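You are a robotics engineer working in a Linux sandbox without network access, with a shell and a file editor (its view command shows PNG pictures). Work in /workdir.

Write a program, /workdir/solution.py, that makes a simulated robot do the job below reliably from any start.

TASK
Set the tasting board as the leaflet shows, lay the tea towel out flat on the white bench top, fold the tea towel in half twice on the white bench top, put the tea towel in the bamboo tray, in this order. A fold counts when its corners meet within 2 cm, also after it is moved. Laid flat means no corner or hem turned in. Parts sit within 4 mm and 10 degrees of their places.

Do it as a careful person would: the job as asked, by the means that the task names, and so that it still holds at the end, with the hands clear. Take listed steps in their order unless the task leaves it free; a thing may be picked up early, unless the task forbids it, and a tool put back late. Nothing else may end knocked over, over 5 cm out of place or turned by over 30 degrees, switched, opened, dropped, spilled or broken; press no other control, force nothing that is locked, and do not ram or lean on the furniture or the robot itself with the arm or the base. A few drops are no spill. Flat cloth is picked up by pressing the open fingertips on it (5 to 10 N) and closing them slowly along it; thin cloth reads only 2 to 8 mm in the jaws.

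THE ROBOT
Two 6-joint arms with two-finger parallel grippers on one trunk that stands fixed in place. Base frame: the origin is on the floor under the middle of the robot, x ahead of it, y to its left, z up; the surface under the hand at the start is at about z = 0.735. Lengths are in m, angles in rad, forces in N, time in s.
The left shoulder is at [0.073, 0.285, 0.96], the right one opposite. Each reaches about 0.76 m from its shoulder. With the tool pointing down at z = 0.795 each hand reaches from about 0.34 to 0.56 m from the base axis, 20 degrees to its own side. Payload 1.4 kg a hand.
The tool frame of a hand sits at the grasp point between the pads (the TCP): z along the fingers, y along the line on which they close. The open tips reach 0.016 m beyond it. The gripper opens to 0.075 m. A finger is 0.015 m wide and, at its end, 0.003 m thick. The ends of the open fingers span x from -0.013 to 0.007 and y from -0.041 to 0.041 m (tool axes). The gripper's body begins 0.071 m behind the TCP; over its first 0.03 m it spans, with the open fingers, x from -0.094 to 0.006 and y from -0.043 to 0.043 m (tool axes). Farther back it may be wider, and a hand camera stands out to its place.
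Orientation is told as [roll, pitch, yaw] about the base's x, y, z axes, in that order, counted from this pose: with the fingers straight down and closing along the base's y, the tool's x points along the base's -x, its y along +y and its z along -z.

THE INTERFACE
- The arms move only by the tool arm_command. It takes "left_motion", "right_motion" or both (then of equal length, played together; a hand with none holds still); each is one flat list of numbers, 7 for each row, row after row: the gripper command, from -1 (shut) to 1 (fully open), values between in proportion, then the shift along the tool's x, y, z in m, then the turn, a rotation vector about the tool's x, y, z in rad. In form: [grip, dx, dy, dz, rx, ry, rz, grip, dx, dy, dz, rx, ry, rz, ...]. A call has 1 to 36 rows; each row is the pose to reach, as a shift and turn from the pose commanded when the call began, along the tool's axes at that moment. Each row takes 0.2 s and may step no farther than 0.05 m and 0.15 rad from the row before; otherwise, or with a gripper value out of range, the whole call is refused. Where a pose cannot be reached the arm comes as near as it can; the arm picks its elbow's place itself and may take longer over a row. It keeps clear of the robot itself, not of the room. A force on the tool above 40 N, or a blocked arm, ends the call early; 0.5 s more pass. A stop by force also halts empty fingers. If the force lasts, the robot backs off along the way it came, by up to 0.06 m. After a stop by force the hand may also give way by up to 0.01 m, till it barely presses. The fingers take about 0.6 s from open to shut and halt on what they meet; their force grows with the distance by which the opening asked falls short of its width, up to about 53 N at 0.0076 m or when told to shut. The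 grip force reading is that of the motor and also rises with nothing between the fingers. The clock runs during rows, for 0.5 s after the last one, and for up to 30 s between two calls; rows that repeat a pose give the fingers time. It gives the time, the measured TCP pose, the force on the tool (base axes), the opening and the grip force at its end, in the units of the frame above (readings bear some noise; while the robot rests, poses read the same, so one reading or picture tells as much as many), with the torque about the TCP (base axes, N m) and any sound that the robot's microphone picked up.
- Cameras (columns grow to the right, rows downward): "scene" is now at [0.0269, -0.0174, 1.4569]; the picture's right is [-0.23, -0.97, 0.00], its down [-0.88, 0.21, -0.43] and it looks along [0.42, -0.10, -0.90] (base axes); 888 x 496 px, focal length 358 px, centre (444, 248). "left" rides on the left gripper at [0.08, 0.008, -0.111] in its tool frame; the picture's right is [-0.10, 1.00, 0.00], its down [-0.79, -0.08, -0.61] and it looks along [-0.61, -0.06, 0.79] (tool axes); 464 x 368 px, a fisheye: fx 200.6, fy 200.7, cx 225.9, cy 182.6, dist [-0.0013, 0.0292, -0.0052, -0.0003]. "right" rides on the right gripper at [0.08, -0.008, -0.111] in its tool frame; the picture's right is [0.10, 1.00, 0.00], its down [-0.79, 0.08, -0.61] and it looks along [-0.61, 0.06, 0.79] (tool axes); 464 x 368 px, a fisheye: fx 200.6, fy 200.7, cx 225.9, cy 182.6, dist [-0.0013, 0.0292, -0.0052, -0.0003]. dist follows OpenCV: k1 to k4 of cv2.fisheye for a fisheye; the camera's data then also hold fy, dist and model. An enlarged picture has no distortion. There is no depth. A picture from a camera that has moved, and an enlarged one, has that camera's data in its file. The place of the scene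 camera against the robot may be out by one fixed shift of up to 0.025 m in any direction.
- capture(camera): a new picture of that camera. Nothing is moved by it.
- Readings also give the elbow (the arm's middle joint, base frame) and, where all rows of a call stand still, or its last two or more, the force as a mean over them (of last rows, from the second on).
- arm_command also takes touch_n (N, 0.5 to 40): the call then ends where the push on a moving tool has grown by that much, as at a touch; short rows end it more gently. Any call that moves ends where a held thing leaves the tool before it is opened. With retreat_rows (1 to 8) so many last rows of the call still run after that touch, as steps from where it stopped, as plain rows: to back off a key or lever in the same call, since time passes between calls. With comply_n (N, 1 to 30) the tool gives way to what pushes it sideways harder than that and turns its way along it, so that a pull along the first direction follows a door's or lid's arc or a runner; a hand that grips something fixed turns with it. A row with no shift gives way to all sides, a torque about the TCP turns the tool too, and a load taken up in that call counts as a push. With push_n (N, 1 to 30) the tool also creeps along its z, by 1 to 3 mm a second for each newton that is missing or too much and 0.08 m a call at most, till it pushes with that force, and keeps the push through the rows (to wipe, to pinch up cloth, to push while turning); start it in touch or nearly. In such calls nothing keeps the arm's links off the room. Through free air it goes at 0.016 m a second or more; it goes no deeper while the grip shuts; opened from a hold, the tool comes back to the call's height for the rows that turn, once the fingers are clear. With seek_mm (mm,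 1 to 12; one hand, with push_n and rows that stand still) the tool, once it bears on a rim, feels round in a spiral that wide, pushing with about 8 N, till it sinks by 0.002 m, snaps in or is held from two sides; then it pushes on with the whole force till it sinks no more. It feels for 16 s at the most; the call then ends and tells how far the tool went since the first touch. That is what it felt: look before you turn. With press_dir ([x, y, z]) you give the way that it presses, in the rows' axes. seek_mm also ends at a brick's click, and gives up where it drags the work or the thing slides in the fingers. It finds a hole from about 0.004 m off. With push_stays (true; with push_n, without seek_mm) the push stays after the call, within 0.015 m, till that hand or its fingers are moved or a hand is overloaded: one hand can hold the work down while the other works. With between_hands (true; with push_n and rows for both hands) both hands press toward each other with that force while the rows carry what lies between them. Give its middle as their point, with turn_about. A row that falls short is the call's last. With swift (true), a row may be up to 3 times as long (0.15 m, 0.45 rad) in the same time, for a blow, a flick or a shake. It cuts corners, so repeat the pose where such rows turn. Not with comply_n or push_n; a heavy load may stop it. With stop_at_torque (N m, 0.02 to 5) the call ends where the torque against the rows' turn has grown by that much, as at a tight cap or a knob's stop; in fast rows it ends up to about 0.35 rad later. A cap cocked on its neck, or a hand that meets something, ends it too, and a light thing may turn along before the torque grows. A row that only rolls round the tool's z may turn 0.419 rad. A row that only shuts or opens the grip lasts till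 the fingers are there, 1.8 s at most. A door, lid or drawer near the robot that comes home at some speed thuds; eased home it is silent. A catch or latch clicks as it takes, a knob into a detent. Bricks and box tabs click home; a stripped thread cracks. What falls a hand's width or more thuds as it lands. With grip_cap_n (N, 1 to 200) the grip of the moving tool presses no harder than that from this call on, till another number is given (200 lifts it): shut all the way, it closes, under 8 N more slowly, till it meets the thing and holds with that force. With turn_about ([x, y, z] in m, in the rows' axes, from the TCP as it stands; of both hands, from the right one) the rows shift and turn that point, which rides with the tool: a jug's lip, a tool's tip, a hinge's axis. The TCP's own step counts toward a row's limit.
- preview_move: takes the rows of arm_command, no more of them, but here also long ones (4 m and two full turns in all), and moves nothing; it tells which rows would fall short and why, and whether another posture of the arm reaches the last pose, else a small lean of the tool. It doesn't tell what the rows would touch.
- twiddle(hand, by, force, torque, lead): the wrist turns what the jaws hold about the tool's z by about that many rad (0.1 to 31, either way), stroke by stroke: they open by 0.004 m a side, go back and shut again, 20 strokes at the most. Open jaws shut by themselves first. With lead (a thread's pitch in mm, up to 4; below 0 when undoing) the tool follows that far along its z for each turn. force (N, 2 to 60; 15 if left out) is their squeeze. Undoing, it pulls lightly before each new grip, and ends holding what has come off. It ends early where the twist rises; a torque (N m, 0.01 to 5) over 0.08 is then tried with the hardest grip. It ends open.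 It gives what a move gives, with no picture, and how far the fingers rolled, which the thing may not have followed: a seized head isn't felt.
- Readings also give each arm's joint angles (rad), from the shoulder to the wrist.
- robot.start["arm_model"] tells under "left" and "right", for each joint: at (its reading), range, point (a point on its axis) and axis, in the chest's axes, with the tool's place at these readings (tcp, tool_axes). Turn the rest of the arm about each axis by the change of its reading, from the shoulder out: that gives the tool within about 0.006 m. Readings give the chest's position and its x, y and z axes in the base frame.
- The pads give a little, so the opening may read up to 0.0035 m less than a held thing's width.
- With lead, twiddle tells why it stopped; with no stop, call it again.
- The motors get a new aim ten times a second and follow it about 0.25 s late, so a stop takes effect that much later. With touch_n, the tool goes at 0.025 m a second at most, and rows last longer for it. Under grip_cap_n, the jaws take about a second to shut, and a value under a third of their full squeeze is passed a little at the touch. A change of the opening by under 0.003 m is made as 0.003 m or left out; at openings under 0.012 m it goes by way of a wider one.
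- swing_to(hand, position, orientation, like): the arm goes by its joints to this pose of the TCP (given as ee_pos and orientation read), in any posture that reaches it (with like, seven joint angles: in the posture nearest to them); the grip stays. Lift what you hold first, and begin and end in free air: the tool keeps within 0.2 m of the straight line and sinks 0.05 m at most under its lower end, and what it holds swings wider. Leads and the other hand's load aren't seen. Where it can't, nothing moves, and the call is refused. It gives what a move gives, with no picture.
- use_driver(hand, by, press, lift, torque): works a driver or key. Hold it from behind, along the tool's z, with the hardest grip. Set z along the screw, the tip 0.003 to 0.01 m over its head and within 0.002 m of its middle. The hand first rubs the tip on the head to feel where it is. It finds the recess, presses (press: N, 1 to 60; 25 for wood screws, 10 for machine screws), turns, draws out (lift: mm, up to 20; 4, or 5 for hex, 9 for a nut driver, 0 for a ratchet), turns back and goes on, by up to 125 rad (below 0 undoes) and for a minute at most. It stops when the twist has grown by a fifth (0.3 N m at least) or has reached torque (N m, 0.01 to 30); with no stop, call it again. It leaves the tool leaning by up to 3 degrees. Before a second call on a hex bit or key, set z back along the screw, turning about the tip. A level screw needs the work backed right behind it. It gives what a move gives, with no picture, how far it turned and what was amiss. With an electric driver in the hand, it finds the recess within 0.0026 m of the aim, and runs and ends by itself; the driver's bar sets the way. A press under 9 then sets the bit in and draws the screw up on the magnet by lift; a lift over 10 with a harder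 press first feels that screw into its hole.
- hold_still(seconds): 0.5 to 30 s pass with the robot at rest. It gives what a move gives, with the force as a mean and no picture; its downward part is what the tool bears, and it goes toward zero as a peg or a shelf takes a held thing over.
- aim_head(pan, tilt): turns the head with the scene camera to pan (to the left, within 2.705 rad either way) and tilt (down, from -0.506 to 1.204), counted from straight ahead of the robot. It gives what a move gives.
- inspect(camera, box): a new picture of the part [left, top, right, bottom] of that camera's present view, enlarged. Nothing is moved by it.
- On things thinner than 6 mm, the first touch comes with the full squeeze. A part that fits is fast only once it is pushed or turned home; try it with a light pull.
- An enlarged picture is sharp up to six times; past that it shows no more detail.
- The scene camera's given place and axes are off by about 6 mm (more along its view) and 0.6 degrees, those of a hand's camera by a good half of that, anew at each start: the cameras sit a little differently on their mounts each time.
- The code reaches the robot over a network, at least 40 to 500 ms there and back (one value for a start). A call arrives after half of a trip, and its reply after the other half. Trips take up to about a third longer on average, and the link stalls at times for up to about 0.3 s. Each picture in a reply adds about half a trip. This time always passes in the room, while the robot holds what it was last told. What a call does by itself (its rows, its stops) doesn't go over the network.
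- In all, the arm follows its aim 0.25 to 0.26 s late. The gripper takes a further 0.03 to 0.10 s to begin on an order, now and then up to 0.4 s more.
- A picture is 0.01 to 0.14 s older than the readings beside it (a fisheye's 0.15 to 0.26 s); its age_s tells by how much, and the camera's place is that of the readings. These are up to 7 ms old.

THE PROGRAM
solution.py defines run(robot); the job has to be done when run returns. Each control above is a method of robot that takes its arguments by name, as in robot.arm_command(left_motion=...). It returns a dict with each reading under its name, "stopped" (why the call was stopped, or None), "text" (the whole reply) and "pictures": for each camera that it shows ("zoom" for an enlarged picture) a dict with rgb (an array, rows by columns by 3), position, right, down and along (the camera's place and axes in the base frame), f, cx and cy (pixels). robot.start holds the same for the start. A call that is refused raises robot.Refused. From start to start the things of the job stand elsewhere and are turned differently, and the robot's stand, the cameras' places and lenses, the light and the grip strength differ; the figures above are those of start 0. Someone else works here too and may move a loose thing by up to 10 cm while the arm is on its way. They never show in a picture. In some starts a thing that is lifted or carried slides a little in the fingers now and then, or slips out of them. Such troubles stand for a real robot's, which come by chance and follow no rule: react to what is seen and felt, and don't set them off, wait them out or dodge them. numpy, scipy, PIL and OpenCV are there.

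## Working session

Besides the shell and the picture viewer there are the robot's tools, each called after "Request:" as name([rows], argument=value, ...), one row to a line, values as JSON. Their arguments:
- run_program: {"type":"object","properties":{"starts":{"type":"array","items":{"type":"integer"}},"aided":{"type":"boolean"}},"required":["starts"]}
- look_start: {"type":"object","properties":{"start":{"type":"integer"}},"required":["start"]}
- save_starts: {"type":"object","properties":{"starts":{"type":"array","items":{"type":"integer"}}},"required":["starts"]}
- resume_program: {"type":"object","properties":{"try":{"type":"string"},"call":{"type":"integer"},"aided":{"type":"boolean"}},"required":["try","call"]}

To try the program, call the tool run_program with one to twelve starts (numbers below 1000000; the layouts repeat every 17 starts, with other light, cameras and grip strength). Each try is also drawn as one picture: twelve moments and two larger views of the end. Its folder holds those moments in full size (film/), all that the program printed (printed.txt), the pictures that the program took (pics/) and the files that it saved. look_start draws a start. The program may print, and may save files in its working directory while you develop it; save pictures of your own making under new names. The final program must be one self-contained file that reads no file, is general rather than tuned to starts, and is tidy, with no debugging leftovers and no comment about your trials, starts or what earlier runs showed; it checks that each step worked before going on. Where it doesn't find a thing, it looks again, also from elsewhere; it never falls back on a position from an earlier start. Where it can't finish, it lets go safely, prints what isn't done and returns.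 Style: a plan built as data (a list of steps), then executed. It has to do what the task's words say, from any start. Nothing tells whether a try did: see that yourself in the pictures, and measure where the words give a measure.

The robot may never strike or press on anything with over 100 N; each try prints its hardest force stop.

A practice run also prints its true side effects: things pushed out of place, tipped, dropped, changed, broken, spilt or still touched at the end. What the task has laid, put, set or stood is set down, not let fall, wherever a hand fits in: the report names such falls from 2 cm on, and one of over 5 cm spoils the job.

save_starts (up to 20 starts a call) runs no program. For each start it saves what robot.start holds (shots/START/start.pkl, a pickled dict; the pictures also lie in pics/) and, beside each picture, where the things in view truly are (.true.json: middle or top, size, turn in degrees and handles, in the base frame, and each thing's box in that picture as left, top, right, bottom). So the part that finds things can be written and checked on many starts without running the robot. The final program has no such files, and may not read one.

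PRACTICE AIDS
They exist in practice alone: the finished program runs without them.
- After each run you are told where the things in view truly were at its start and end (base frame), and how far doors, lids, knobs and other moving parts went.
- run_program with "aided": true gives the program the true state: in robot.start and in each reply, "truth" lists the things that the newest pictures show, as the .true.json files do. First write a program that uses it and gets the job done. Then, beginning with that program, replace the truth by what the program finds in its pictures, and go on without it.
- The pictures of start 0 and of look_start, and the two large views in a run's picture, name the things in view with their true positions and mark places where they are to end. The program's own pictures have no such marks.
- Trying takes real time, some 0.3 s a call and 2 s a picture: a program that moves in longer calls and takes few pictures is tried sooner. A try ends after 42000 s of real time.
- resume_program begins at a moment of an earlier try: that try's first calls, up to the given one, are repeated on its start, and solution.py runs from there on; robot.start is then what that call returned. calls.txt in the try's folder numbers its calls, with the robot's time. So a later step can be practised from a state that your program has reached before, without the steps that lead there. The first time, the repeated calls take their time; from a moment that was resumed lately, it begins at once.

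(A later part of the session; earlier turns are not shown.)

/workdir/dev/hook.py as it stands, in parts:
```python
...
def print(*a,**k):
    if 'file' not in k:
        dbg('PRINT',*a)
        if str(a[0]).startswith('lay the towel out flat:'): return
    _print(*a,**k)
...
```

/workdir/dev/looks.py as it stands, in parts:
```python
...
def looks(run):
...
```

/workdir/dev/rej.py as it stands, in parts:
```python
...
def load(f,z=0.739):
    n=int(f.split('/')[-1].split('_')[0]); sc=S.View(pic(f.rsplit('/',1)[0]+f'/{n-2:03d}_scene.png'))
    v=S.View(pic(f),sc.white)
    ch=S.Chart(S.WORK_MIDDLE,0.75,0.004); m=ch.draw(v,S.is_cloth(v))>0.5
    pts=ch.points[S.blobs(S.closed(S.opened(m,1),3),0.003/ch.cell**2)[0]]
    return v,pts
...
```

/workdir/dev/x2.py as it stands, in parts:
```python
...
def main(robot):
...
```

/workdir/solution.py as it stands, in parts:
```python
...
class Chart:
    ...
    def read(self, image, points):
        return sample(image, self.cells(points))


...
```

```bash
cd /workdir; echo ------; cat dev/v2.py; echo -----; cat dev/y1.py; cd dev; python3 v2.py 081 | cut -c1-220 | head -40; ls -t *.py | head -20 | tr '\n' ' '
```

```text
------
import sys,re,glob
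# per spread: openness sequence and robot time
for d in sorted(glob.glob('/workdir/runs/'+sys.argv[1]+'*')):
    on=False
    for l in open(d+'/dbg.txt'):
        w=l.split()
        if len(w)<3 or not w[0].isdigit(): continue
        if w[2]=='STEP':
            if on: print(' => %ds'%(float(w[1])-t0))
            on='lay the towel' in l; t0=float(w[1])
            if on: print(d[-3:],'t%d'%t0,end=': ')
        elif on and w[2]=='TRUE' and w[3]=='look': print(' %d'%(float(w[4])*100),end='')
        elif on and w[2]=='LAY': print({'lay_out':'','turn_over':'T','shake':'S'}.get(w[3],w[3])+('' if w[3]!='lay_out' else {'0.011':'c'}.get(w[4],'h')),end='')
        elif on and w[2]=='MEND': print('i' if int(w[3])<4 else 'p',end='')
        elif on and w[2]=='PRINT' and 'lay the' in l: print('!',end='')
    if on: print(' ...')
-----
import sys,re,glob,ast,numpy as np
def mm(C):
    C=np.array(C,float); D=np.linalg.norm(C[:,None]-C,axis=2); return int(round(D.max())),int(round(max(D[0,1],D[1,2],D[2,3],D[3,0])))
for d in sorted(sum((glob.glob('/workdir/runs/'+a+'*') for a in sys.argv[1:]),[])):
    on=False; step=''; last=None
    for l in open(d+'/dbg.txt'):
        w=l.split()
        if len(w)<3 or not w[0].isdigit(): continue
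        if w[2]=='STEP':
            step=' '.join(w[3:]); first=True
            if on and step.startswith(('lay','check the board')): on=False; print()
        elif w[2]=='TRUE' and w[3]=='gathered':
            if on: print()
            on=True; print(d[-12:-9],d[-3:],w[0],end=': ')
        elif on and w[2]=='TRUE':
            C=ast.literal_eval(re.findall(r'\[\[-?\d+, -?\d+, -?\d+\].*?\]\]',l)[0])
            if w[3]=='look' and first: print({'iron':'fold','turn':'iron','put':'slid','check':'tray'}.get(step.split()[0],'?'),'%d/%d'%mm(C),'n'+w[0],end=' | '); first=False
            elif step.startswith('fold') and w[3] in('hung','laid') or step.startswith('put') and w[3] in('shut','laid'): print(w[3],mm(C)[0],end=' ')
        elif on and w[2]=='APART': print('APART',' '.join(w[3:6]),end=' ')
        elif on and w[2]=='PRINT' and 'meet' in l: print('REJ',end=' ')
    if on: print()
274 t349:  31c 44c! 65c! 52c! 55c! 55c 83p 84p 87p 88p 88p 88p 89i 89i 88T 78h 94p 97 => 943s
274 t1761:  27S 25c 27c 23c 28c! 28c! 28c 39c 47c 59c! 57c 96i 95 => 797s
275 t287:  35S 26S 26S 37c 46c! 61c 51c 78c 92p 92i 94T 81i 82i 83h 97i 98 => 787s
275 t1562:  26S 39c 72c 57c 45c 77c! 76c! 34c 61c! 61c! 60c 68c 84c 75c 89p 88p 89p 89T 77i 79h! 77h 98i 97T 84i 85i 85h 97i 99i 99 => 1475s
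276 t243:  31c 39c 71c 67c 92p 92i 93i 93i 93T 78i 79i 79h 93p 93p 94p 93i 94i 97i 97 => 854s
276 t1637:  27S 46c 48c 41c 53c 47c 63c! 67c 86c! 85c 94i 94i 94T 82i 85h 92p 94i 94T 83h 92p 94i 95 => 1164s
277 t276:  30S! 30c! 32c 40c 94i 93T! 93 => 353s
277 t1066:  25S 28c 68c 94i 96i 97 => 264s
277 t1730:  28S 47c 74c 97i 96i 100 => 264s
278 t462:  31c 48c! 48c 49c 59c 82c 74c! 76c! 77c! 78c! 77c 95i 96 => 733s
278 t1642:  49c 44c 63c 67c 48c 40c 57c 96p 96i 96T 83i 84i 84h 84T 63h 98 => 884s
281 t233:  31c 45c 85T 77i! 77h 96p 96i 96i 96i 96 => 576s
281 t1349:  26S 41c 47c 49c! 50c 40c 37c 47c 44c! 43c 40c 64c 97 => 664s
282 t331:  30c 51c 81c 90p 90p 92p 92p 92i 95 => 424s
282 t1215:  27S 27c 26S 27c!!!!! 40c 48c 96i 95T 76h! 75c 96i 96 => 782s
282 t2484:  27S 26S 24c! 32c 30c 36c 48c 56c! 57c 61! ...
283 t420:  30c 52c 90p 93p 93i 96 => 293s
283 t1122:  28S 28c!! 20S 37c 43c 85c! 86c 84T 75i 76h 96i 97 => 637s
283 t2186:  28S 28S 23S 38c 32c 50c 55c 54c! 54c 57c 50c! 50c! 50c! 51c 94i 95 => 871s
284 t277:  28c 41c 42c 84T 75h! 73h 90p 90p 90T 71h 82T 65h 93p 89p 90p 90T 71h 91p 91i 95 => 1131s
284 t1947:  26S 33c! 33c! 33c! 34c! 34c 40c! 40c 95i 96 => 504s
285 t270:  32c 53c! 73c 93p 93i 93p 93T 84h 99i 99 => 442s
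285 t1105:  27S 28S 38c 32c 47c 34c 34c 82T 66i 67c 71c! 73c 82c! 87p 87p 87p 92i 94i 93T 80i 80h 77c 95i 96 => 1158s
286 t310:  28c 36c 77c 80p 78c! 79c 94p 94T 79h 100i 100 => 636s
286 t1383:  27S 34c! 39c 53c 89p 89p 89i 93T 83h 91p 94p 95p 98 => 611s
knock3.py knock2.py knock.py seq.py rej3.py rej2.py rej.py pick.py looks.py mock.py e7.py e6.py q4.py q3.py q2.py variants.py q1.py e5.py x2.py e4.py 
```

```bash
cd /workdir/dev; cat x2.py; echo ------; cat variants.py; echo -----; cat build.py
```

```text
import os
START=int(os.getcwd().rsplit('start',1)[1].split('_')[0]) if 'start' in os.getcwd() else 0
RUN=int(os.path.basename(os.getcwd())[:3]) if 'start' in os.getcwd() else 0
V=dict(last=True,folds=[],tea=True,stop=99,limit=10000,spare=1800,redo=8)
VARIANTS={}
exec(open('/workdir/dev/variants.py').read())
V.update(VARIANTS.get(START,{})); V.update(VARIANTS.get(('run',RUN),{}))
exec(V.get('code',''))
class TimeUp(Exception): pass
_look=look_at_towel
def look_at_towel(job,layers=1):
    c=_look(job,layers)
    if 'start' in os.getcwd() and _time.time()-_S['t0']>V['limit']: raise TimeUp
    return c
def mismatch():
    t=_towel()
    if not t: return None,np.zeros(6,int)
    C=np.array(t['own_corners']); return t,(np.sort(norm(C[:,None]-C)[np.triu_indices(4,1)])*1000).round().astype(int)
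def report(job,name,ok):
    if ok and name in('pull_square','fold_once','fold_again'): _look(job,max(2*len(job.folds),1))
    t,d=mismatch()
    if t:
        z=(np.array(t['own_corners'])[:,2]*1000-735).round().astype(int)
        txt=f"{name[:7]} {'' if ok else 'FAILED'} {t.get('lies_open')} {[*z.tolist(),int(d[5]-d[4])] if name in('spread','pull_square') else d[:2] if d[-1]>200 else d[-3:]} n{_S['n']} t{_time.time()-_S['t0']:.0f}"
        print(txt) if name in('pull_square','fold_once','fold_again','check_tray') else dbg('PRINT',txt)
    return d
def main(robot):
    job=Job(robot); dbg('V',START,V); number=0; redo=V['redo']; names=[s.name for s in PLAN]
    while number<len(PLAN) and number<=V['stop']:
        step=PLAN[number]
        if step.action is place_part and not V['tea']: number+=1; continue
        dbg('STEP',step.name)
        try:
            ok=carry_out(job,step)
            d=report(job,step.action.__name__,ok) if 5<number<18 else None
        except TimeUp: print('time up in',step.name,job.lays); break
        except Exception: print('BUG',_tb.format_exc()[-300:]); dbg(_tb.format_exc()); ok=False
        if step.action is check_board: dbg('BOARD',list(job.placed)); len(job.placed)<5 and print('board',list(job.placed)); ok=False
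        if ok or step.action is place_part: number+=1
        elif number and redo and _time.time()-_S['t0']<V['limit']-V['spare']: redo-=1; number=6; job.lays=0
        else: break
------
VARIANTS={('run',81):dict(limit=6000,spare=1200)}
-----
"""build.py [final | extra.py ...]: joins src/ into solution.py"""
import sys,glob,re
src='\n\n'.join(open(f).read() for f in sorted(glob.glob('/workdir/src/*.py')))
if sys.argv[1:]==['final']:
    src=re.sub(r'(?m)^ *(else:\n *)?dbg\(.*\n(?= *\S|\n)',lambda m:'',src) if False else src
    src=re.sub(r'(?m)^( *)else:\n\1    dbg\(.*\n(?!\1    )','',src)
    src=re.sub(r'(?m)^ *dbg\(.*\n','',src)
else:
    src+='\n\n'+open('/workdir/dev/hook.py').read()+''.join('\n\n'+open(f).read() for f in sys.argv[1:])
compile(src,'solution.py','exec')
open('/workdir/solution.py','w').write(src); print(len(src.splitlines()),'lines')

import ast as _ast, collections as _c
_t=_ast.parse(''.join(open(f).read()+'\n' for f in sorted(__import__('glob').glob('/workdir/src/*.py'))))
_n=[x.name for x in _t.body if isinstance(x,(_ast.FunctionDef,_ast.ClassDef))]+[t.id for x in _t.body if isinstance(x,_ast.Assign) for T in x.targets for t in _ast.walk(T) if isinstance(t,_ast.Name)]
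_d=[k for k,v in _c.Counter(_n).items() if v>1]
assert not _d,('DUPLICATE NAMES',_d)
```

```bash
cd /workdir/dev; cat > skew.py <<'E'
import pickle,glob,sys,numpy as np
n=np.linalg.norm
def folds(pats):
  for p in sorted(sum((glob.glob(f'/workdir/runs/{r}_*/marks.pkl') for r in pats),[])):
    M=pickle.load(open(p,'rb'))
    for i,m in enumerate(M):
        if m['tag']!='gathered': continue
        seq={'pressed':M[i-1],'gathered':m}
        for x in M[i+1:]:
            if x['tag'] in seq: break
            seq[x['tag']]=x
            if x['tag']=='look': break
        if 'laid' in seq and 'look' in seq: yield p.split('/')[-2],seq
if __name__=='__main__':
  for name,q in folds(sys.argv[1:]):
    C=q['pressed']['C']; T={h:np.array(q['pressed']['tools'][h][0]) for h in('left','right')}; mid=(T['left']+T['right'])/2
    hem=min(T,key=lambda h:n(T[h][:2]-C.mean(0)[:2])); cr='left' if hem=='right' else 'right'
    def frame(m):
        u=np.array(m['tools'][hem][0])-np.array(m['tools'][cr][0]); u[2]=0; u/=n(u); v=np.array([u[1],-u[0],0]); return u,v*np.sign(v[0])
    u,v=frame(q['pressed']); far=np.argsort(C@v)[2:]; near=np.argsort(C@v)[:2]
    out=f"{name[:3]} {name[-3:]} {q['gathered']['n']:5d} hem {hem[0]} w {q['shut']['w'][cr]*1e3:.1f} {q['shut']['w'][hem]*1e3:.1f}"
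    for tag in('gathered','shut'):
        D=(q[tag]['C']-C)*1e3; out+=f" | {tag[0]} far {D[far].mean(0)@v:4.0f},{D[far].mean(0)@u:4.0f} near {D[near].mean(0)@v:4.0f},{D[near].mean(0)@u:4.0f}"
    for tag in('hung','ready','laid','look'):
        u,v=frame(q[tag if tag!='look' else 'laid']); D=(q[tag]['C'][far].mean(0)-q[tag]['C'][near].mean(0))*1e3
        out+=f" | {tag[:4]} {D@u:4.0f} {-D[2] if tag in('hung','ready') else D@v:4.0f}"
    C=q['look']['C']; print(out,' max %.0f'%(n(C[:,None]-C,axis=2).max()*1e3))
E
python3 skew.py 066 072 073 074 075 076 077 078 079 080 081
```

```text
066 250   497 hem l w 3.8 3.8 | g far  -31,  14 near   31,  14 | s far  -34,  15 near   33,  15 | hung    9   -5 | read    4   -7 | laid    9   -4 | look    8   -4  max 21
066 252   489 hem r w 2.7 4.2 | g far  -32,  17 near   27,  11 | s far  -38,  16 near   31,  12 | hung   17  -18 | read   20  -20 | laid   15  -19 | look   16  -19  max 52
066 256   759 hem l w 4.0 4.3 | g far  -34,  16 near   28,  15 | s far  -34,  15 near   35,  19 | hung    1    1 | read    2    1 | laid    1    5 | look    1    6  max 17
072 262   699 hem l w 5.3 3.8 | g far  -25,  14 near   28,  12 | s far  -32,  15 near   34,  13 | hung   10  -13 | read    8  -10 | laid   10   -3 | look   10   -3  max 19
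072 262  1189 hem l w 2.4 4.6 | g far  -33,  14 near   28,  13 | s far  -36,  14 near   30,  13 | hung   -1    1 | read    1   -2 | laid    2    4 | look    2    4  max 13
072 264  1214 hem l w 3.0 3.9 | g far  -28,  10 near   34,  17 | s far  -32,   7 near   37,  15 | hung    0  -11 | read    4  -11 | laid    0   -4 | look    1   -3  max 16
072 264  1959 hem r w 3.3 4.2 | g far  -33,  19 near   31,  12 | s far  -31,   7 near   31,  10 | hung   -9   -5 | read   -6   -1 | laid  -10    3 | look  -10    4  max 21
072 264  2874 hem r w 3.0 4.5 | g far  -32,  14 near   29,  12 | s far  -30,  14 near   32,  11 | hung    5   -3 | read    5   -6 | laid    5   -1 | look    4   -1  max 12
072 265   897 hem r w 5.3 3.9 | g far  -33,  15 near   31,  15 | s far  -37,  18 near   36,  11 | hung   17   -9 | read    8  -11 | laid    8   -4 | look    9   -4  max 30
072 266  1055 hem r w 4.5 4.2 | g far  -36,  15 near   33,  17 | s far  -48,  18 near   43,  20 | hung   -3   14 | read   -4    9 | laid    0   27 | look    5   25  max 59
072 266  1734 hem r w 3.1 4.8 | g far  -20,  12 near   35,  17 | s far  -19,  11 near   36,  16 | hung   -9    3 | read   -7   -5 | laid   -4    7 | look   -4    7  max 14
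072 266  2807 hem l w 2.8 4.2 | g far  -34,  14 near   26,   8 | s far  -41,  19 near   32,   9 | hung    4   -8 | read    9  -11 | laid    4   -5 | look    5   -5  max 27
072 267  1128 hem l w 3.0 4.4 | g far  -32,  10 near   29,  14 | s far  -26,   3 near   38,  18 | hung  -10    7 | read  -14    3 | laid  -15   10 | look  -13   11  max 31
072 267  2113 hem l w 1.8 4.6 | g far  -31,  14 near   30,  15 | s far  -30,  14 near   34,  14 | hung    5   -3 | read    9   -5 | laid   11   -1 | look   12   -1  max 16
072 269   868 hem r w 3.6 3.9 | g far  -33,  12 near   32,  15 | s far  -45,  14 near   38,  18 | hung   10  -10 | read   16  -16 | laid   10   -8 | look    8   -4  max 24
072 270   635 hem r w 4.2 4.2 | g far  -28,   9 near   30,  16 | s far  -41,  18 near   35,  20 | hung    6   -8 | read    7   -9 | laid    6   -5 | look    4   -6  max 30
072 270  1098 hem r w 2.6 3.5 | g far  -27,  11 near   26,   9 | s far  -34,  13 near   31,  10 | hung    6    6 | read   -2    4 | laid    1   14 | look    1   15  max 28
072 270  2534 hem l w 2.6 3.8 | g far  -32,  11 near   31,  14 | s far  -30,  11 near   33,   6 | hung   11    0 | read   10   -5 | laid    7    3 | look    6    3  max 15
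072 271  1433 hem r w 3.1 5.0 | g far  -33,  13 near   32,  17 | s far  -35,  14 near   34,  18 | hung    8   -1 | read    6   -3 | laid    9    1 | look    9   -1  max 24
072 272  2942 hem l w 2.9 3.8 | g far  -33,  15 near   28,  16 | s far  -34,  15 near   33,  17 | hung    8   -6 | read   10   -8 | laid    5    0 | look   10   -8  max 52
072 273  2496 hem l w 2.9 3.7 | g far  -27,  10 near   33,  23 | s far  -35,   9 near   41,  28 | hung    4   -5 | read    3   -8 | laid    5   -3 | look    5   -3  max 24
081 274  1021 hem l w 3.0 3.9 | g far  -28,  10 near   27,  10 | s far  -22,   5 near   34,  13 | hung   -3    8 | read   -1    3 | laid   -3   14 | look   -3   14  max 33
081 274  1693 hem l w 2.1 3.9 | g far  -31,  13 near   29,  12 | s far  -40,  22 near   34,  13 | hung    5  -14 | read    5  -18 | laid   10  -12 | look   12  -13  max 39
081 275  1055 hem l w 2.9 3.8 | g far  -25,   4 near   39,  22 | s far  -26,   5 near   47,  27 | hung   -4   -2 | read   -1  -10 | laid   -2    5 | look   -2    5  max 17
081 276  1064 hem l w 3.0 4.1 | g far  -32,  14 near   30,  14 | s far  -40,  17 near   39,  16 | hung   11  -11 | read    9   -8 | laid    5   -4 | look    5   -4  max 22
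081 276  2249 hem r w 1.8 4.1 | g far  -33,  14 near   27,  11 | s far  -44,  22 near   33,  10 | hung    9  -14 | read    6  -17 | laid    3  -12 | look    2  -13  max 41
081 277   801 hem l w 2.7 3.6 | g far  -32,  14 near   31,  14 | s far  -36,  16 near   33,  14 | hung   -0   -4 | read   -0   -6 | laid    7    0 | look    7    2  max 13
081 277  1304 hem l w 2.9 4.0 | g far  -37,  15 near   28,  14 | s far  -48,  17 near   31,  14 | hung    6   -6 | read    7   -8 | laid    7   -4 | look    8   -3  max 24
081 277  1759 hem r w 4.8 5.0 | g far  -33,  18 near   31,  13 | s far  -36,  19 near   33,  15 | hung   -1   -1 | read   -2   -1 | laid   -8    4 | look   -7    5  max 16
081 278  1999 hem l w 3.2 4.3 | g far  -32,  11 near   28,  11 | s far  -29,  10 near   36,  14 | hung   -2   -1 | read   -1   -2 | laid    1    1 | look    1    1  max 11
081 281   975 hem l w 2.2 4.6 | g far  -29,  11 near   31,  14 | s far  -37,  20 near   35,  17 | hung   15  -13 | read    6   -9 | laid   11   -1 | look   11   -2  max 53
081 281  1768 hem r w 2.9 4.1 | g far  -33,  15 near   24,  12 | s far  -38,  18 near   30,  11 | hung   -4   10 | read   -2    7 | laid    3   18 | look    4   17  max 45
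081 282   671 hem l w 4.2 3.6 | g far  -38,  20 near   24,   9 | s far  -49,  25 near   28,   9 | hung   -3    3 | read   -1    2 | laid   -1    6 | look   -2    5  max 31
081 282  1348 hem r w 3.2 4.8 | g far  -29,   8 near   30,  15 | s far  -38,  13 near   38,  19 | hung   11  -15 | read    7  -11 | laid    7   -9 | look    6   -7  max 26
081 283   773 hem l w 2.7 4.2 | g far  -34,  14 near   25,  11 | s far  -38,  19 near   26,  -0 | hung   15  -20 | read   14  -21 | laid   17   -6 | look   17   -7  max 49
081 283  1408 hem r w 2.7 3.8 | g far  -36,  14 near   26,  10 | s far  -34,   5 near   26,   6 | hung   25  -32 | read   33  -31 | laid   25  -26 | look   25  -28  max 42
081 284  1186 hem l w 2.9 4.2 | g far  -32,  17 near   28,  12 | s far  -42,  25 near   35,  14 | hung    8  -11 | read    9  -12 | laid    8   -6 | look    9   -5  max 30
081 284  1783 hem l w 2.9 4.6 | g far  -33,  11 near   30,  15 | s far  -35,  12 near   34,  16 | hung    4   -2 | read    6   -5 | laid    3    1 | look    4    1  max 14
081 285   775 hem r w 3.4 3.9 | g far  -31,  11 near   29,  13 | s far  -35,  14 near   31,   9 | hung    4   -5 | read   19   -7 | laid   10   -7 | look   10   -5  max 21
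081 285  1752 hem r w 3.2 5.3 | g far  -35,  13 near   22,  10 | s far  -45,  19 near   27,   7 | hung   17  -16 | read   15  -18 | laid   20  -17 | look   19  -17  max 38
081 286   860 hem r w 2.0 4.2 | g far  -30,   9 near   34,  16 | s far  -38,  14 near   35,  13 | hung    5  -16 | read    5  -18 | laid    3  -11 | look    3  -11  max 39
081 286  1514 hem l w 2.9 4.0 | g far  -29,  11 near   32,  15 | s far  -32,  15 near   46,  23 | hung   -3    4 | read   -5    2 | laid   -2    8 | look   -2    8  max 26
```

```bash
cd /workdir/dev; cat > skew2.py <<'E'
import pickle,glob,sys,numpy as np
n=np.linalg.norm
rows=[]
for p in sorted(sum((glob.glob(f'/workdir/runs/{r}_*/marks.pkl') for r in sys.argv[1:]),[])):
    M=pickle.load(open(p,'rb'))
    for i,m in enumerate(M):
        if m['tag']!='gathered': continue
        q={'pressed':M[i-1],'gathered':m}; looks=[]; st=False
        for x in M[i+1:]:
            if x['tag']=='look':
                looks.append(x)
                if st or len(looks)>3: break
            elif x['tag']=='stance': st=True
            elif x['tag'] in q and x['tag']!='pressed': break
            elif x['tag']!='pressed': q[x['tag']]=x
        if 'laid' not in q or not looks: continue
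        C=q['pressed']['C']; T={h:np.array(q['pressed']['tools'][h][0]) for h in('left','right')}
        hem=min(T,key=lambda h:n(T[h][:2]-C.mean(0)[:2])); cr='left' if hem=='right' else 'right'
        def frame(m):
            u=np.array(m['tools'][hem][0])-np.array(m['tools'][cr][0]); u[2]=0; u/=n(u); v=np.array([u[1],-u[0],0]); return np.array([u,v*np.sign(v[0]),[0,0,1]])
        F=frame(q['pressed']); o=np.argsort(C@F[1]); near,far=o[:2],o[2:]
        near=near[np.argsort(-C[near,2])]; far=far[np.argsort(C[far,2])]; order=[*near,*far]
        E=(looks[-1] if st else looks[0])['C'][order]@frame(q['laid']).T*1e3; E-=E[0]
        P=(C[order]-T[hem])@F.T*1e3
        rows.append(E)
        print(p.split('/')[-2][-3:],'%5d'%m['n'],'I' if st else '-','pre mid %3.0f %3.0f lat %3.0f'%((P[0,1]+P[3,1])/2,(P[1,1]+P[2,1])/2,P[2:,0].mean()-P[:2,0].mean()),' | '.join('%4.0f%4.0f%4.0f'%tuple(e) for e in E[1:]),' max %.0f'%n(E[:,None]-E,axis=2).max())
R=np.array(rows); print(len(R),np.median(R,0).round(1).tolist())
for a in(-3,0,3,5,7,10):
    out=[]
    for b in(-4,-2,0,2,4,6):
        E=R.copy(); E[:,2:]+=[-a,b,0]; d=n(E[:,:,None]-E[:,None],axis=3).max((1,2)); out.append('%.2f'%np.mean(1/(1+np.exp((d-19)/1.5))))
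    print(a,out)
E
python3 skew2.py 066 072 081
```

```text
250   497 - pre mid -17 -15 lat   6   -8   9   2 |    1   6   2 |    7  -5   2  max 21
252   489 - pre mid -16 -17 lat  12   21 -22  -1 |   19 -19   3 |   33 -41  -3  max 52
256   759 - pre mid  -4  -8 lat  14   -5  16   2 |   -2  15   5 |   -0  13   6  max 17
262   699 I pre mid -11 -11 lat   9   -6  12   0 |    8   8   3 |   11   4   5  max 19
262  1189 I pre mid  -5  -7 lat  -2   -8  11  -1 |    0  10   2 |    3  10   4  max 13
264  1214 I pre mid  -6   0 lat  -4   -6   9   0 |   -2   8   1 |    5  -1   6  max 16
264  1959 I pre mid  -1   3 lat  -6   -5   4   5 |  -12   4   6 |   -7   9  10  max 15
264  2874 I pre mid  -3  -3 lat   4   -1   4   1 |    1   2   1 |    9   3  10  max 14
265   897 I pre mid  -0  -3 lat   7  -15  24   4 |   -0   9  -2 |    5  11  -2  max 28
266  1055 - pre mid   2   1 lat   5  -38  41  -1 |  -14  35   9 |  -15  56  11  max 59
266  1734 I pre mid  -7 -20 lat -69   -2  10   3 |   -4  13   3 |   -0  14   3  max 14
266  2807 I pre mid  -3  -3 lat  10   -0   7   6 |   23  -5   0 |   -3   9   7  max 30
267  1128 I pre mid -17 -18 lat  13    2   7   2 |  -14  28  -2 |   -1  17   2  max 31
267  2113 I pre mid -18 -15 lat   9    0   8   0 |   13   5   4 |   15   2   6  max 17
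269   868 I pre mid  -9  -6 lat  19   -3  10   0 |    3  10   0 |   19  -7   1  max 28
270   635 I pre mid -11  -7 lat  15   -2   9   1 |   -1  12   2 |   12 -13  -1  max 29
270  1098 I pre mid  -9  -9 lat  12   -8  10  -1 |   -5  25   1 |    5  14   3  max 26
270  2534 I pre mid  -5  -9 lat  12   -1  13   1 |    5  11   0 |    9  10   7  max 15
271  1433 I pre mid -10 -11 lat  16  -11  17   0 |   10   7   8 |    2   9  10  max 24
272  2942 I pre mid  -6  -6 lat  14  -25  38   2 |   -4  19   6 |   -4   7   7  max 45
273  2496 I pre mid  -3  -4 lat  12    7   8  -1 |    4  10   0 |   22 -11   4  max 27
274  1021 I pre mid  -9  -7 lat  15   -8  14   0 |  -15  29   6 |    2  11   0  max 33
274  1693 I pre mid  -4  -8 lat  10    4  14   3 |    4   8   4 |   27 -18   0  max 39
275  1055 I pre mid   5   3 lat  11    3 -15   0 |   -1  -2   2 |    5   0   4  max 16
276  1064 I pre mid  -4  -5 lat   9   -3   9   1 |   -3  10   2 |   12  -2   0  max 20
276  2249 I pre mid  -3  -4 lat   8   -1   6   0 |   -4   8   2 |   20 -22   7  max 39
277   801 I pre mid   4   6 lat  -5   -9   7   2 |    1   7   4 |    6   7   7  max 16
277  1304 I pre mid   7   8 lat   3    9   3   1 |   23  -7   0 |    7   9   3  max 25
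277  1759 I pre mid   3   5 lat  -7   -4   7   0 |   -7  11   1 |   -6  10   2  max 13
278  1999 I pre mid -10  -4 lat   8   -3   5   1 |   -0   5   2 |    4   5   8  max 10
281   975 I pre mid  15  -9 lat  -4  -15  49   0 |    8  15   0 |    7  30   8  max 51
281  1768 I pre mid   3   3 lat   3  -39  22   1 |  -25  32  -3 |  -21  27   8  max 44
282   671 I pre mid  -2 -10 lat  -3    7  -7   0 |   16  -2   8 |   -5  15   3  max 27
282  1348 I pre mid -15 -15 lat  17   -5  12   0 |    1   7   4 |   13 -10   9  max 30
283   773 I pre mid   4 -13 lat  14  -23  14   0 |   23  -8   0 |   -5  10   5  max 51
283  1408 I pre mid  -6  -7 lat  19   -9   1  12 |   21 -28  22 |   19 -27  20  max 43
284  1186 I pre mid -20 -13 lat   1   -6   9   0 |   -2  12   1 |   17 -16   0  max 34
284  1783 I pre mid -17 -19 lat  15   -7  10   1 |    2   8   2 |    5   7  11  max 16
285   775 I pre mid -10  -7 lat   8   -6   8   0 |    7   3   0 |   13   2   8  max 22
285  1752 - pre mid -12  -7 lat  18   -1   8   0 |   14  -5  -4 |   24 -21  -4  max 38
286   860 I pre mid  -6 -10 lat  11    2  12   0 |   -2  10   2 |   20 -23   6  max 40
286  1514 I pre mid  -3  -5 lat   1   -9  24   2 |   -4  21   2 |   -1  17   3  max 26
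42 [[0.0, 0.0, 0.0], [-4.7, 9.4, 0.0], [0.5, 8.1, 2.0], [5.7, 6.9, 5.0]]
-3 ['0.24', '0.25', '0.25', '0.25', '0.22', '0.18']
0 ['0.28', '0.30', '0.31', '0.31', '0.28', '0.23']
3 ['0.32', '0.34', '0.35', '0.34', '0.31', '0.27']
5 ['0.34', '0.35', '0.36', '0.34', '0.31', '0.27']
7 ['0.34', '0.35', '0.35', '0.32', '0.29', '0.26']
10 ['0.33', '0.33', '0.31', '0.29', '0.27', '0.24']
```

```bash
cd /workdir; for r in 073 074 075 076 077 078 079 080; do d=$(ls -d runs/${r}_*); echo "== $d $(stat -c '%y' $d/printed.txt | cut -c9-19) $(tail -n1 $d/calls.txt)"; python3 - <<E
s=open('$d/solution.py').read(); i=s.rfind('def main(robot)'); j=s.rfind('\n\n\n',0,i); print(s[max(j,i-900):][:1500].strip())
E
echo "--"; head -c 500 $d/printed.txt; done 2>&1 | cut -c1-240
```

```text
== runs/073_start270 04 01:38:35 662 878.7 s arm_command
exec(open('/workdir/dev/x2.py').read().split('class TimeUp')[0])
def load_calls(name):
    f=open(f'/workdir/data/{name}/calls.pks','rb'); C={}
    while True:
        try: c=_pickle.load(f); C[c['n']]=c
        except Exception: return C
def replay(rig,K,n):
    before=K[max(k for k in K if k<n)]['aim']; k=dict(K[n]['k']); rows={}
    for h in SIDES:
        if h+'_motion' in k:
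            R=np.reshape(k.pop(h+'_motion'),(-1,7)); rows[h]=[(Pose(*before[h])@Pose(r[1:4],rot(r[4:])),(r[0]+1)/2*FULL_OPENING) for r in R]
    try: rig.play(rig.spaced(rows,k.get('swift',False)),**k)
    except Stopped as s: print('stop',n,str(s)[:60])
def main(robot):
    job=Job(robot); rig=job.rig; name=V.get('src','072')+'_start%d'%START; K=load_calls(name); M=_pickle.load(open(f'/workdir/runs/{name}/marks.pkl','rb'))
    i=min((i for i,m in enumerate(M) if m['tag']=='gathered'),key=lambda i:abs(K[max(k for k in K if k<=M[i-1]['n'])]['st']['clock']-rig.state['clock']))
    P=M[i-1]; last=K[max(k for k in K if k<=P['n'])]; h=max(SIDES,key=lambda h:P['w'][h]); job.tuned=set(SIDES)
    for k in SIDES: rig.aim[k]=Pose(*last['aim'][k]); rig.opening[k]=0.073 if k==h else 0.043
    T={k:tips_of(Pose(*P['tools'][k])) for k in SIDES}; v=unit((T[h]-T[OTHER[h]])[:2]); u=across(v)*np.sign(across(v)[0])
    o=np.argsort(P['C'][:,:2]@u); o=list(o[:2][np.argsort(-P['C'][o[:2],2])])+list(o[2:][np.argsort(P['C'][o[2:],2])])
    f=lambda v:','.join('%d'%round(x) for x in v); out=[]; z0={k:rig.pose(k).p for k
--
stop 646 the right hand's way is out of reach
{'g': 28} gath 25,25,22,23 w27.8,28.2 z0.0 | eased 25,25,22,23 w27.8,28.5 z-0.3 | shut 37,36,31,45 w4.8,4.5 z-0.3 | t 16,0,5,-21 r -46,12,28,6 z 1,1,1,3 => 74
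real 134 clock 878.7 calls 21
== runs/074_start270 04 01:51:36 656 858.9 s arm_command
exec(open('/workdir/dev/x2.py').read().split('class TimeUp')[0])
def load_calls(name):
    f=open(f'/workdir/data/{name}/calls.pks','rb'); C={}
    while True:
        try: c=_pickle.load(f); C[c['n']]=c
        except Exception: return C
def replay(rig,K,n):
    before=K[n]['aim']; k=dict(K[n]['k']); rows={}
    for h in SIDES:
        if h+'_motion' in k:
            R=np.reshape(k.pop(h+'_motion'),(-1,7)); rows[h]=[(Pose(*before[h])@Pose(r[1:4],rot(r[4:])),(r[0]+1)/2*FULL_OPENING) for r in R]
    try: rig.play(rig.spaced(rows,k.get('swift',False)),**k)
    except Stopped as s: print('stop',n,str(s)[:60])
def main(robot):
    job=Job(robot); rig=job.rig; name=V.get('src','072')+'_start%d'%START; K=load_calls(name); M=_pickle.load(open(f'/workdir/runs/{name}/marks.pkl','rb'))
    i=min((i for i,m in enumerate(M) if m['tag']=='gathered'),key=lambda i:abs(K[max(k for k in K if k<=M[i-1]['n'])]['st']['clock']-rig.state['clock']))
    P=M[i-1]; last=K[min(k for k in K if k>P['n'])]; h=max(SIDES,key=lambda h:P['w'][h]); job.tuned=set(SIDES)
    for k in SIDES: rig.aim[k]=Pose(*last['aim'][k]); rig.opening[k]=0.073 if k==h else 0.043
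    T={k:tips_of(Pose(*P['tools'][k])) for k in SIDES}; v=unit((T[h]-T[OTHER[h]])[:2]); u=across(v)*np.sign(across(v)[0])
    o=np.argsort(P['C'][:,:2]@u); o=list(o[:2][np.argsort(-P['C'][o[:2],2])])+list(o[2:][np.argsort(P['C'][o[2:],2])])
    f=lambda v:','.join('%d'%round(x) for x in v); out=[]; z0={k:rig.pose(k).p for k in SIDES}
    def note(t
--
{'g': 20, 'lift': 6} gath 29,29,27,29 w18.9,19.2 z0.0 | eased 27,26,28,29 w18.9,18.9 z4.7 | shut 34,31,32,42 w3.8,4.8 z6.3 | t 1,5,11,-17 r -3,1,3,0 z 1,3,4,7 => 27
real 70 clock 858.9 calls 15
== runs/075_start270 04 01:55:02 661 866.2 s arm_command
exec(open('/workdir/dev/x2.py').read().split('class TimeUp')[0])
def load_calls(name):
    f=open(f'/workdir/data/{name}/calls.pks','rb'); C={}
    while True:
        try: c=_pickle.load(f); C[c['n']]=c
        except Exception: return C
def replay(rig,K,n):
    before=K[n]['aim']; k=dict(K[n]['k']); rows={}
    for h in SIDES:
        if h+'_motion' in k:
            R=np.reshape(k.pop(h+'_motion'),(-1,7)); rows[h]=[(Pose(*before[h])@Pose(r[1:4],rot(r[4:])),(r[0]+1)/2*FULL_OPENING) for r in R]
    try: rig.play(rig.spaced(rows,k.get('swift',False)),**k)
    except Stopped as s: print('stop',n,str(s)[:60])
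def main(robot):
    job=Job(robot); rig=job.rig; name=V.get('src','072')+'_start%d'%START; K=load_calls(name); M=_pickle.load(open(f'/workdir/runs/{name}/marks.pkl','rb'))
    i=min((i for i,m in enumerate(M) if m['tag']=='gathered'),key=lambda i:abs(K[max(k for k in K if k<=M[i-1]['n'])]['st']['clock']-rig.state['clock']))
    P=M[i-1]; last=K[min(k for k in K if k>P['n'])]; h=max(SIDES,key=lambda h:P['w'][h]); job.tuned=set(SIDES)
    for k in SIDES: rig.aim[k]=Pose(*last['aim'][k]); rig.opening[k]=0.073 if k==h else 0.043
    T={k:tips_of(Pose(*P['tools'][k])) for k in SIDES}; v=unit((T[h]-T[OTHER[h]])[:2]); u=across(v)*np.sign(across(v)[0])
    o=np.argsort(P['C'][:,:2]@u); o=list(o[:2][np.argsort(-P['C'][o[:2],2])])+list(o[2:][np.argsort(P['C'][o[2:],2])])
    f=lambda v:','.join('%d'%round(x) for x in v); out=[]; z0={k:rig.pose(k).p for k in SIDES}
    def note(t
--
{'g': 20, 'lift': 5, 'off': -3} moved -2.9 | gath 29,30,28,29 w18.2,18.9 z0.0 | eased 22,23,26,26 w21.1,18.6 z4.8 | shut 29,27,26,26 w3.5,2.9 z4.8 | t -7,-4,22,-11 r -2,2,-2,2 z 3,6,1,6 => 33
real 112 clock 866.2 calls 20
== runs/076_start270 04 01:59:09 661 871.9 s arm_command
exec(open('/workdir/dev/x2.py').read().split('class TimeUp')[0])
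def load_calls(name):
    f=open(f'/workdir/data/{name}/calls.pks','rb'); C={}
    while True:
        try: c=_pickle.load(f); C[c['n']]=c
        except Exception: return C
def replay(rig,K,n):
    before=K[n]['aim']; k=dict(K[n]['k']); rows={}
    for h in SIDES:
        if h+'_motion' in k:
            R=np.reshape(k.pop(h+'_motion'),(-1,7)); rows[h]=[(Pose(*before[h])@Pose(r[1:4],rot(r[4:])),(r[0]+1)/2*FULL_OPENING) for r in R]
    try: rig.play(rig.spaced(rows,k.get('swift',False)),**k)
    except Stopped as s: print('stop',n,str(s)[:60])
def main(robot):
    job=Job(robot); rig=job.rig; name=V.get('src','072')+'_start%d'%START; K=load_calls(name); M=_pickle.load(open(f'/workdir/runs/{name}/marks.pkl','rb'))
    i=min((i for i,m in enumerate(M) if m['tag']=='gathered'),key=lambda i:abs(K[max(k for k in K if k<=M[i-1]['n'])]['st']['clock']-rig.state['clock']))
    P=M[i-1]; last=K[min(k for k in K if k>P['n'])]; h=max(SIDES,key=lambda h:P['w'][h]); job.tuned=set(SIDES)
    for k in SIDES: rig.aim[k]=Pose(*last['aim'][k]); rig.opening[k]=0.073 if k==h else 0.043
    T={k:tips_of(Pose(*P['tools'][k])) for k in SIDES}; v=unit((T[h]-T[OTHER[h]])[:2]); u=across(v)*np.sign(across(v)[0])
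    o=np.argsort(P['C'][:,:2]@u); o=list(o[:2][np.argsort(-P['C'][o[:2],2])])+list(o[2:][np.argsort(P['C'][o[2:],2])])
    f=lambda v:','.join('%d'%round(x) for x in v); out=[]; z0={k:rig.pose(k).p for k in SIDES}
    def note(t
--
{'g': 16, 'lift': 4, 'open': 66} moved -1.3 | gath 31,31,24,25 w15.0,14.7 z-0.2 | eased 28,28,24,25 w14.7,14.7 z4.1 | shut 30,29,22,25 w3.5,2.9 z4.3 | t -8,-5,26,-13 r -1,2,-3,2 z 3,5,1,6 => 39
real 145 clock 871.9 calls 20
== runs/077_start270 04 02:02:24 649 844.8 s arm_command
exec(open('/workdir/dev/x2.py').read().split('class TimeUp')[0])
def load_calls(name):
    f=open(f'/workdir/data/{name}/calls.pks','rb'); C={}
    while True:
        try: c=_pickle.load(f); C[c['n']]=c
        except Exception: return C
def replay(rig,K,n):
    before=K[n]['aim']; k=dict(K[n]['k']); rows={}
    for h in SIDES:
        if h+'_motion' in k:
            R=np.reshape(k.pop(h+'_motion'),(-1,7)); rows[h]=[(Pose(*before[h])@Pose(r[1:4],rot(r[4:])),(r[0]+1)/2*FULL_OPENING) for r in R]
    try: rig.play(rig.spaced(rows,k.get('swift',False)),**k)
    except Stopped as s: print('stop',n,str(s)[:60])
def main(robot):
    job=Job(robot); rig=job.rig; name=V.get('src','072')+'_start%d'%START; K=load_calls(name); M=_pickle.load(open(f'/workdir/runs/{name}/marks.pkl','rb'))
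    i=min((i for i,m in enumerate(M) if m['tag']=='gathered'),key=lambda i:abs(K[max(k for k in K if k<=M[i-1]['n'])]['st']['clock']-rig.state['clock']))
    P=M[i-1]; last=K[min(k for k in K if k>P['n'])]; h=max(SIDES,key=lambda h:P['w'][h]); job.tuned=set(SIDES)
    for k in SIDES: rig.aim[k]=Pose(*last['aim'][k]); rig.opening[k]=0.073 if k==h else 0.043
    T={k:tips_of(Pose(*P['tools'][k])) for k in SIDES}; v=unit((T[h]-T[OTHER[h]])[:2]); u=across(v)*np.sign(across(v)[0])
    o=np.argsort(P['C'][:,:2]@u); o=list(o[:2][np.argsort(-P['C'][o[:2],2])])+list(o[2:][np.argsort(P['C'][o[2:],2])])
    f=lambda v:','.join('%d'%round(x) for x in v); out=[]; z0={k:rig.pose(k).p for k in SIDES}
    def note(t
--
77 seq 0,1,0,-1 w70.7,15.0 z-0.1 | gath 30,30,27,29 w18.9,20.8 z-0.2 | eased 28,29,26,27 w18.9,18.2 z4.6 | shut 34,31,28,44 w3.8,2.9 z5.0
real 37 clock 844.8 calls 8
== runs/078_start270 04 02:04:36 653 853.9 s arm_command
exec(open('/workdir/dev/x2.py').read().split('class TimeUp')[0])
def load_calls(name):
    f=open(f'/workdir/data/{name}/calls.pks','rb'); C={}
    while True:
        try: c=_pickle.load(f); C[c['n']]=c
        except Exception: return C
def replay(rig,K,n):
    before=K[n]['aim']; k=dict(K[n]['k']); rows={}
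    for h in SIDES:
        if h+'_motion' in k:
            R=np.reshape(k.pop(h+'_motion'),(-1,7)); rows[h]=[(Pose(*before[h])@Pose(r[1:4],rot(r[4:])),(r[0]+1)/2*FULL_OPENING) for r in R]
    try: rig.play(rig.spaced(rows,k.get('swift',False)),**k)
    except Stopped as s: print('stop',n,str(s)[:60])
def main(robot):
    job=Job(robot); rig=job.rig; name=V.get('src','072')+'_start%d'%START; K=load_calls(name); M=_pickle.load(open(f'/workdir/runs/{name}/marks.pkl','rb'))
    i=min((i for i,m in enumerate(M) if m['tag']=='gathered'),key=lambda i:abs(K[max(k for k in K if k<=M[i-1]['n'])]['st']['clock']-rig.state['clock']))
    P=M[i-1]; last=K[min(k for k in K if k>P['n'])]; h=max(SIDES,key=lambda h:P['w'][h]); job.tuned=set(SIDES)
    for k in SIDES: rig.aim[k]=Pose(*last['aim'][k]); rig.opening[k]=0.073 if k==h else 0.043
    T={k:tips_of(Pose(*P['tools'][k])) for k in SIDES}; v=unit((T[h]-T[OTHER[h]])[:2]); u=across(v)*np.sign(across(v)[0])
    o=np.argsort(P['C'][:,:2]@u); o=list(o[:2][np.argsort(-P['C'][o[:2],2])])+list(o[2:][np.argsort(P['C'][o[2:],2])])
    f=lambda v:','.join('%d'%round(x) for x in v); out=[]; z0={k:rig.pose(k).p for k in SIDES}
    def note(t
--
78 moved -3.1 | gath 29,29,26,27 w19.8,19.2 z-2.5 | eased 25,26,28,30 w19.5,18.9 z4.3 | shut 29,27,37,50 w3.8,4.8 z4.9
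real 54 clock 853.9 calls 12
== runs/079_start270 04 02:06:36 653 851.4 s arm_command
exec(open('/workdir/dev/x2.py').read().split('class TimeUp')[0])
def load_calls(name):
    f=open(f'/workdir/data/{name}/calls.pks','rb'); C={}
    while True:
        try: c=_pickle.load(f); C[c['n']]=c
        except Exception: return C
def replay(rig,K,n):
    before=K[n]['aim']; k=dict(K[n]['k']); rows={}
    for h in SIDES:
        if h+'_motion' in k:
            R=np.reshape(k.pop(h+'_motion'),(-1,7)); rows[h]=[(Pose(*before[h])@Pose(r[1:4],rot(r[4:])),(r[0]+1)/2*FULL_OPENING) for r in R]
    try: rig.play(rig.spaced(rows,k.get('swift',False)),**k)
    except Stopped as s: print('stop',n,str(s)[:60])
def main(robot):
    job=Job(robot); rig=job.rig; name=V.get('src','072')+'_start%d'%START; K=load_calls(name); M=_pickle.load(open(f'/workdir/runs/{name}/marks.pkl','rb'))
    i=min((i for i,m in enumerate(M) if m['tag']=='gathered'),key=lambda i:abs(K[max(k for k in K if k<=M[i-1]['n'])]['st']['clock']-rig.state['clock']))
    P=M[i-1]; last=K[min(k for k in K if k>P['n'])]; h=max(SIDES,key=lambda h:P['w'][h]); job.tuned=set(SIDES)
    for k in SIDES: rig.aim[k]=Pose(*last['aim'][k]); rig.opening[k]=0.073 if k==h else 0.043
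    T={k:tips_of(Pose(*P['tools'][k])) for k in SIDES}; v=unit((T[h]-T[OTHER[h]])[:2]); u=across(v)*np.sign(across(v)[0])
    o=np.argsort(P['C'][:,:2]@u); o=list(o[:2][np.argsort(-P['C'][o[:2],2])])+list(o[2:][np.argsort(P['C'][o[2:],2])])
    f=lambda v:','.join('%d'%round(x) for x in v); out=[]; z0={k:rig.pose(k).p for k in SIDES}
    def note(t
--
79 moved -5.7 | gath 28,29,27,29 w19.2,20.2 z-2.8 | eased 24,25,27,29 w18.6,19.8 z4.7 | shut 25,25,27,31 w3.5,2.9 z4.5
real 50 clock 851.4 calls 12
== runs/080_start270 04 02:08:28 653 857.0 s arm_command
exec(open('/workdir/dev/x2.py').read().split('class TimeUp')[0])
def load_calls(name):
    f=open(f'/workdir/data/{name}/calls.pks','rb'); C={}
    while True:
        try: c=_pickle.load(f); C[c['n']]=c
        except Exception: return C
def replay(rig,K,n):
    before=K[n]['aim']; k=dict(K[n]['k']); rows={}
    for h in SIDES:
        if h+'_motion' in k:
            R=np.reshape(k.pop(h+'_motion'),(-1,7)); rows[h]=[(Pose(*before[h])@Pose(r[1:4],rot(r[4:])),(r[0]+1)/2*FULL_OPENING) for r in R]
    try: rig.play(rig.spaced(rows,k.get('swift',False)),**k)
    except Stopped as s: print('stop',n,str(s)[:60])
def main(robot):
    job=Job(robot); rig=job.rig; name=V.get('src','072')+'_start%d'%START; K=load_calls(name); M=_pickle.load(open(f'/workdir/runs/{name}/marks.pkl','rb'))
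    i=min((i for i,m in enumerate(M) if m['tag']=='gathered'),key=lambda i:abs(K[max(k for k in K if k<=M[i-1]['n'])]['st']['clock']-rig.state['clock']))
    P=M[i-1]; last=K[min(k for k in K if k>P['n'])]; h=max(SIDES,key=lambda h:P['w'][h]); job.tuned=set(SIDES)
    for k in SIDES: rig.aim[k]=Pose(*last['aim'][k]); rig.opening[k]=0.073 if k==h else 0.043
    T={k:tips_of(Pose(*P['tools'][k])) for k in SIDES}; v=unit((T[h]-T[OTHER[h]])[:2]); u=across(v)*np.sign(across(v)[0])
    o=np.argsort(P['C'][:,:2]@u); o=list(o[:2][np.argsort(-P['C'][o[:2],2])])+list(o[2:][np.argsort(P['C'][o[2:],2])])
    f=lambda v:','.join('%d'%round(x) for x in v); out=[]; z0={k:rig.pose(k).p for k in SIDES}
    def note(t
--
80 moved -3.2 | gath 28,28,28,29 w19.2,19.2 z1.4 | eased 20,20,27,28 w18.9,19.5 z5.7 | shut 29,27,24,29 w3.5,2.9 z6.9
real 64 clock 857.0 calls 12
```

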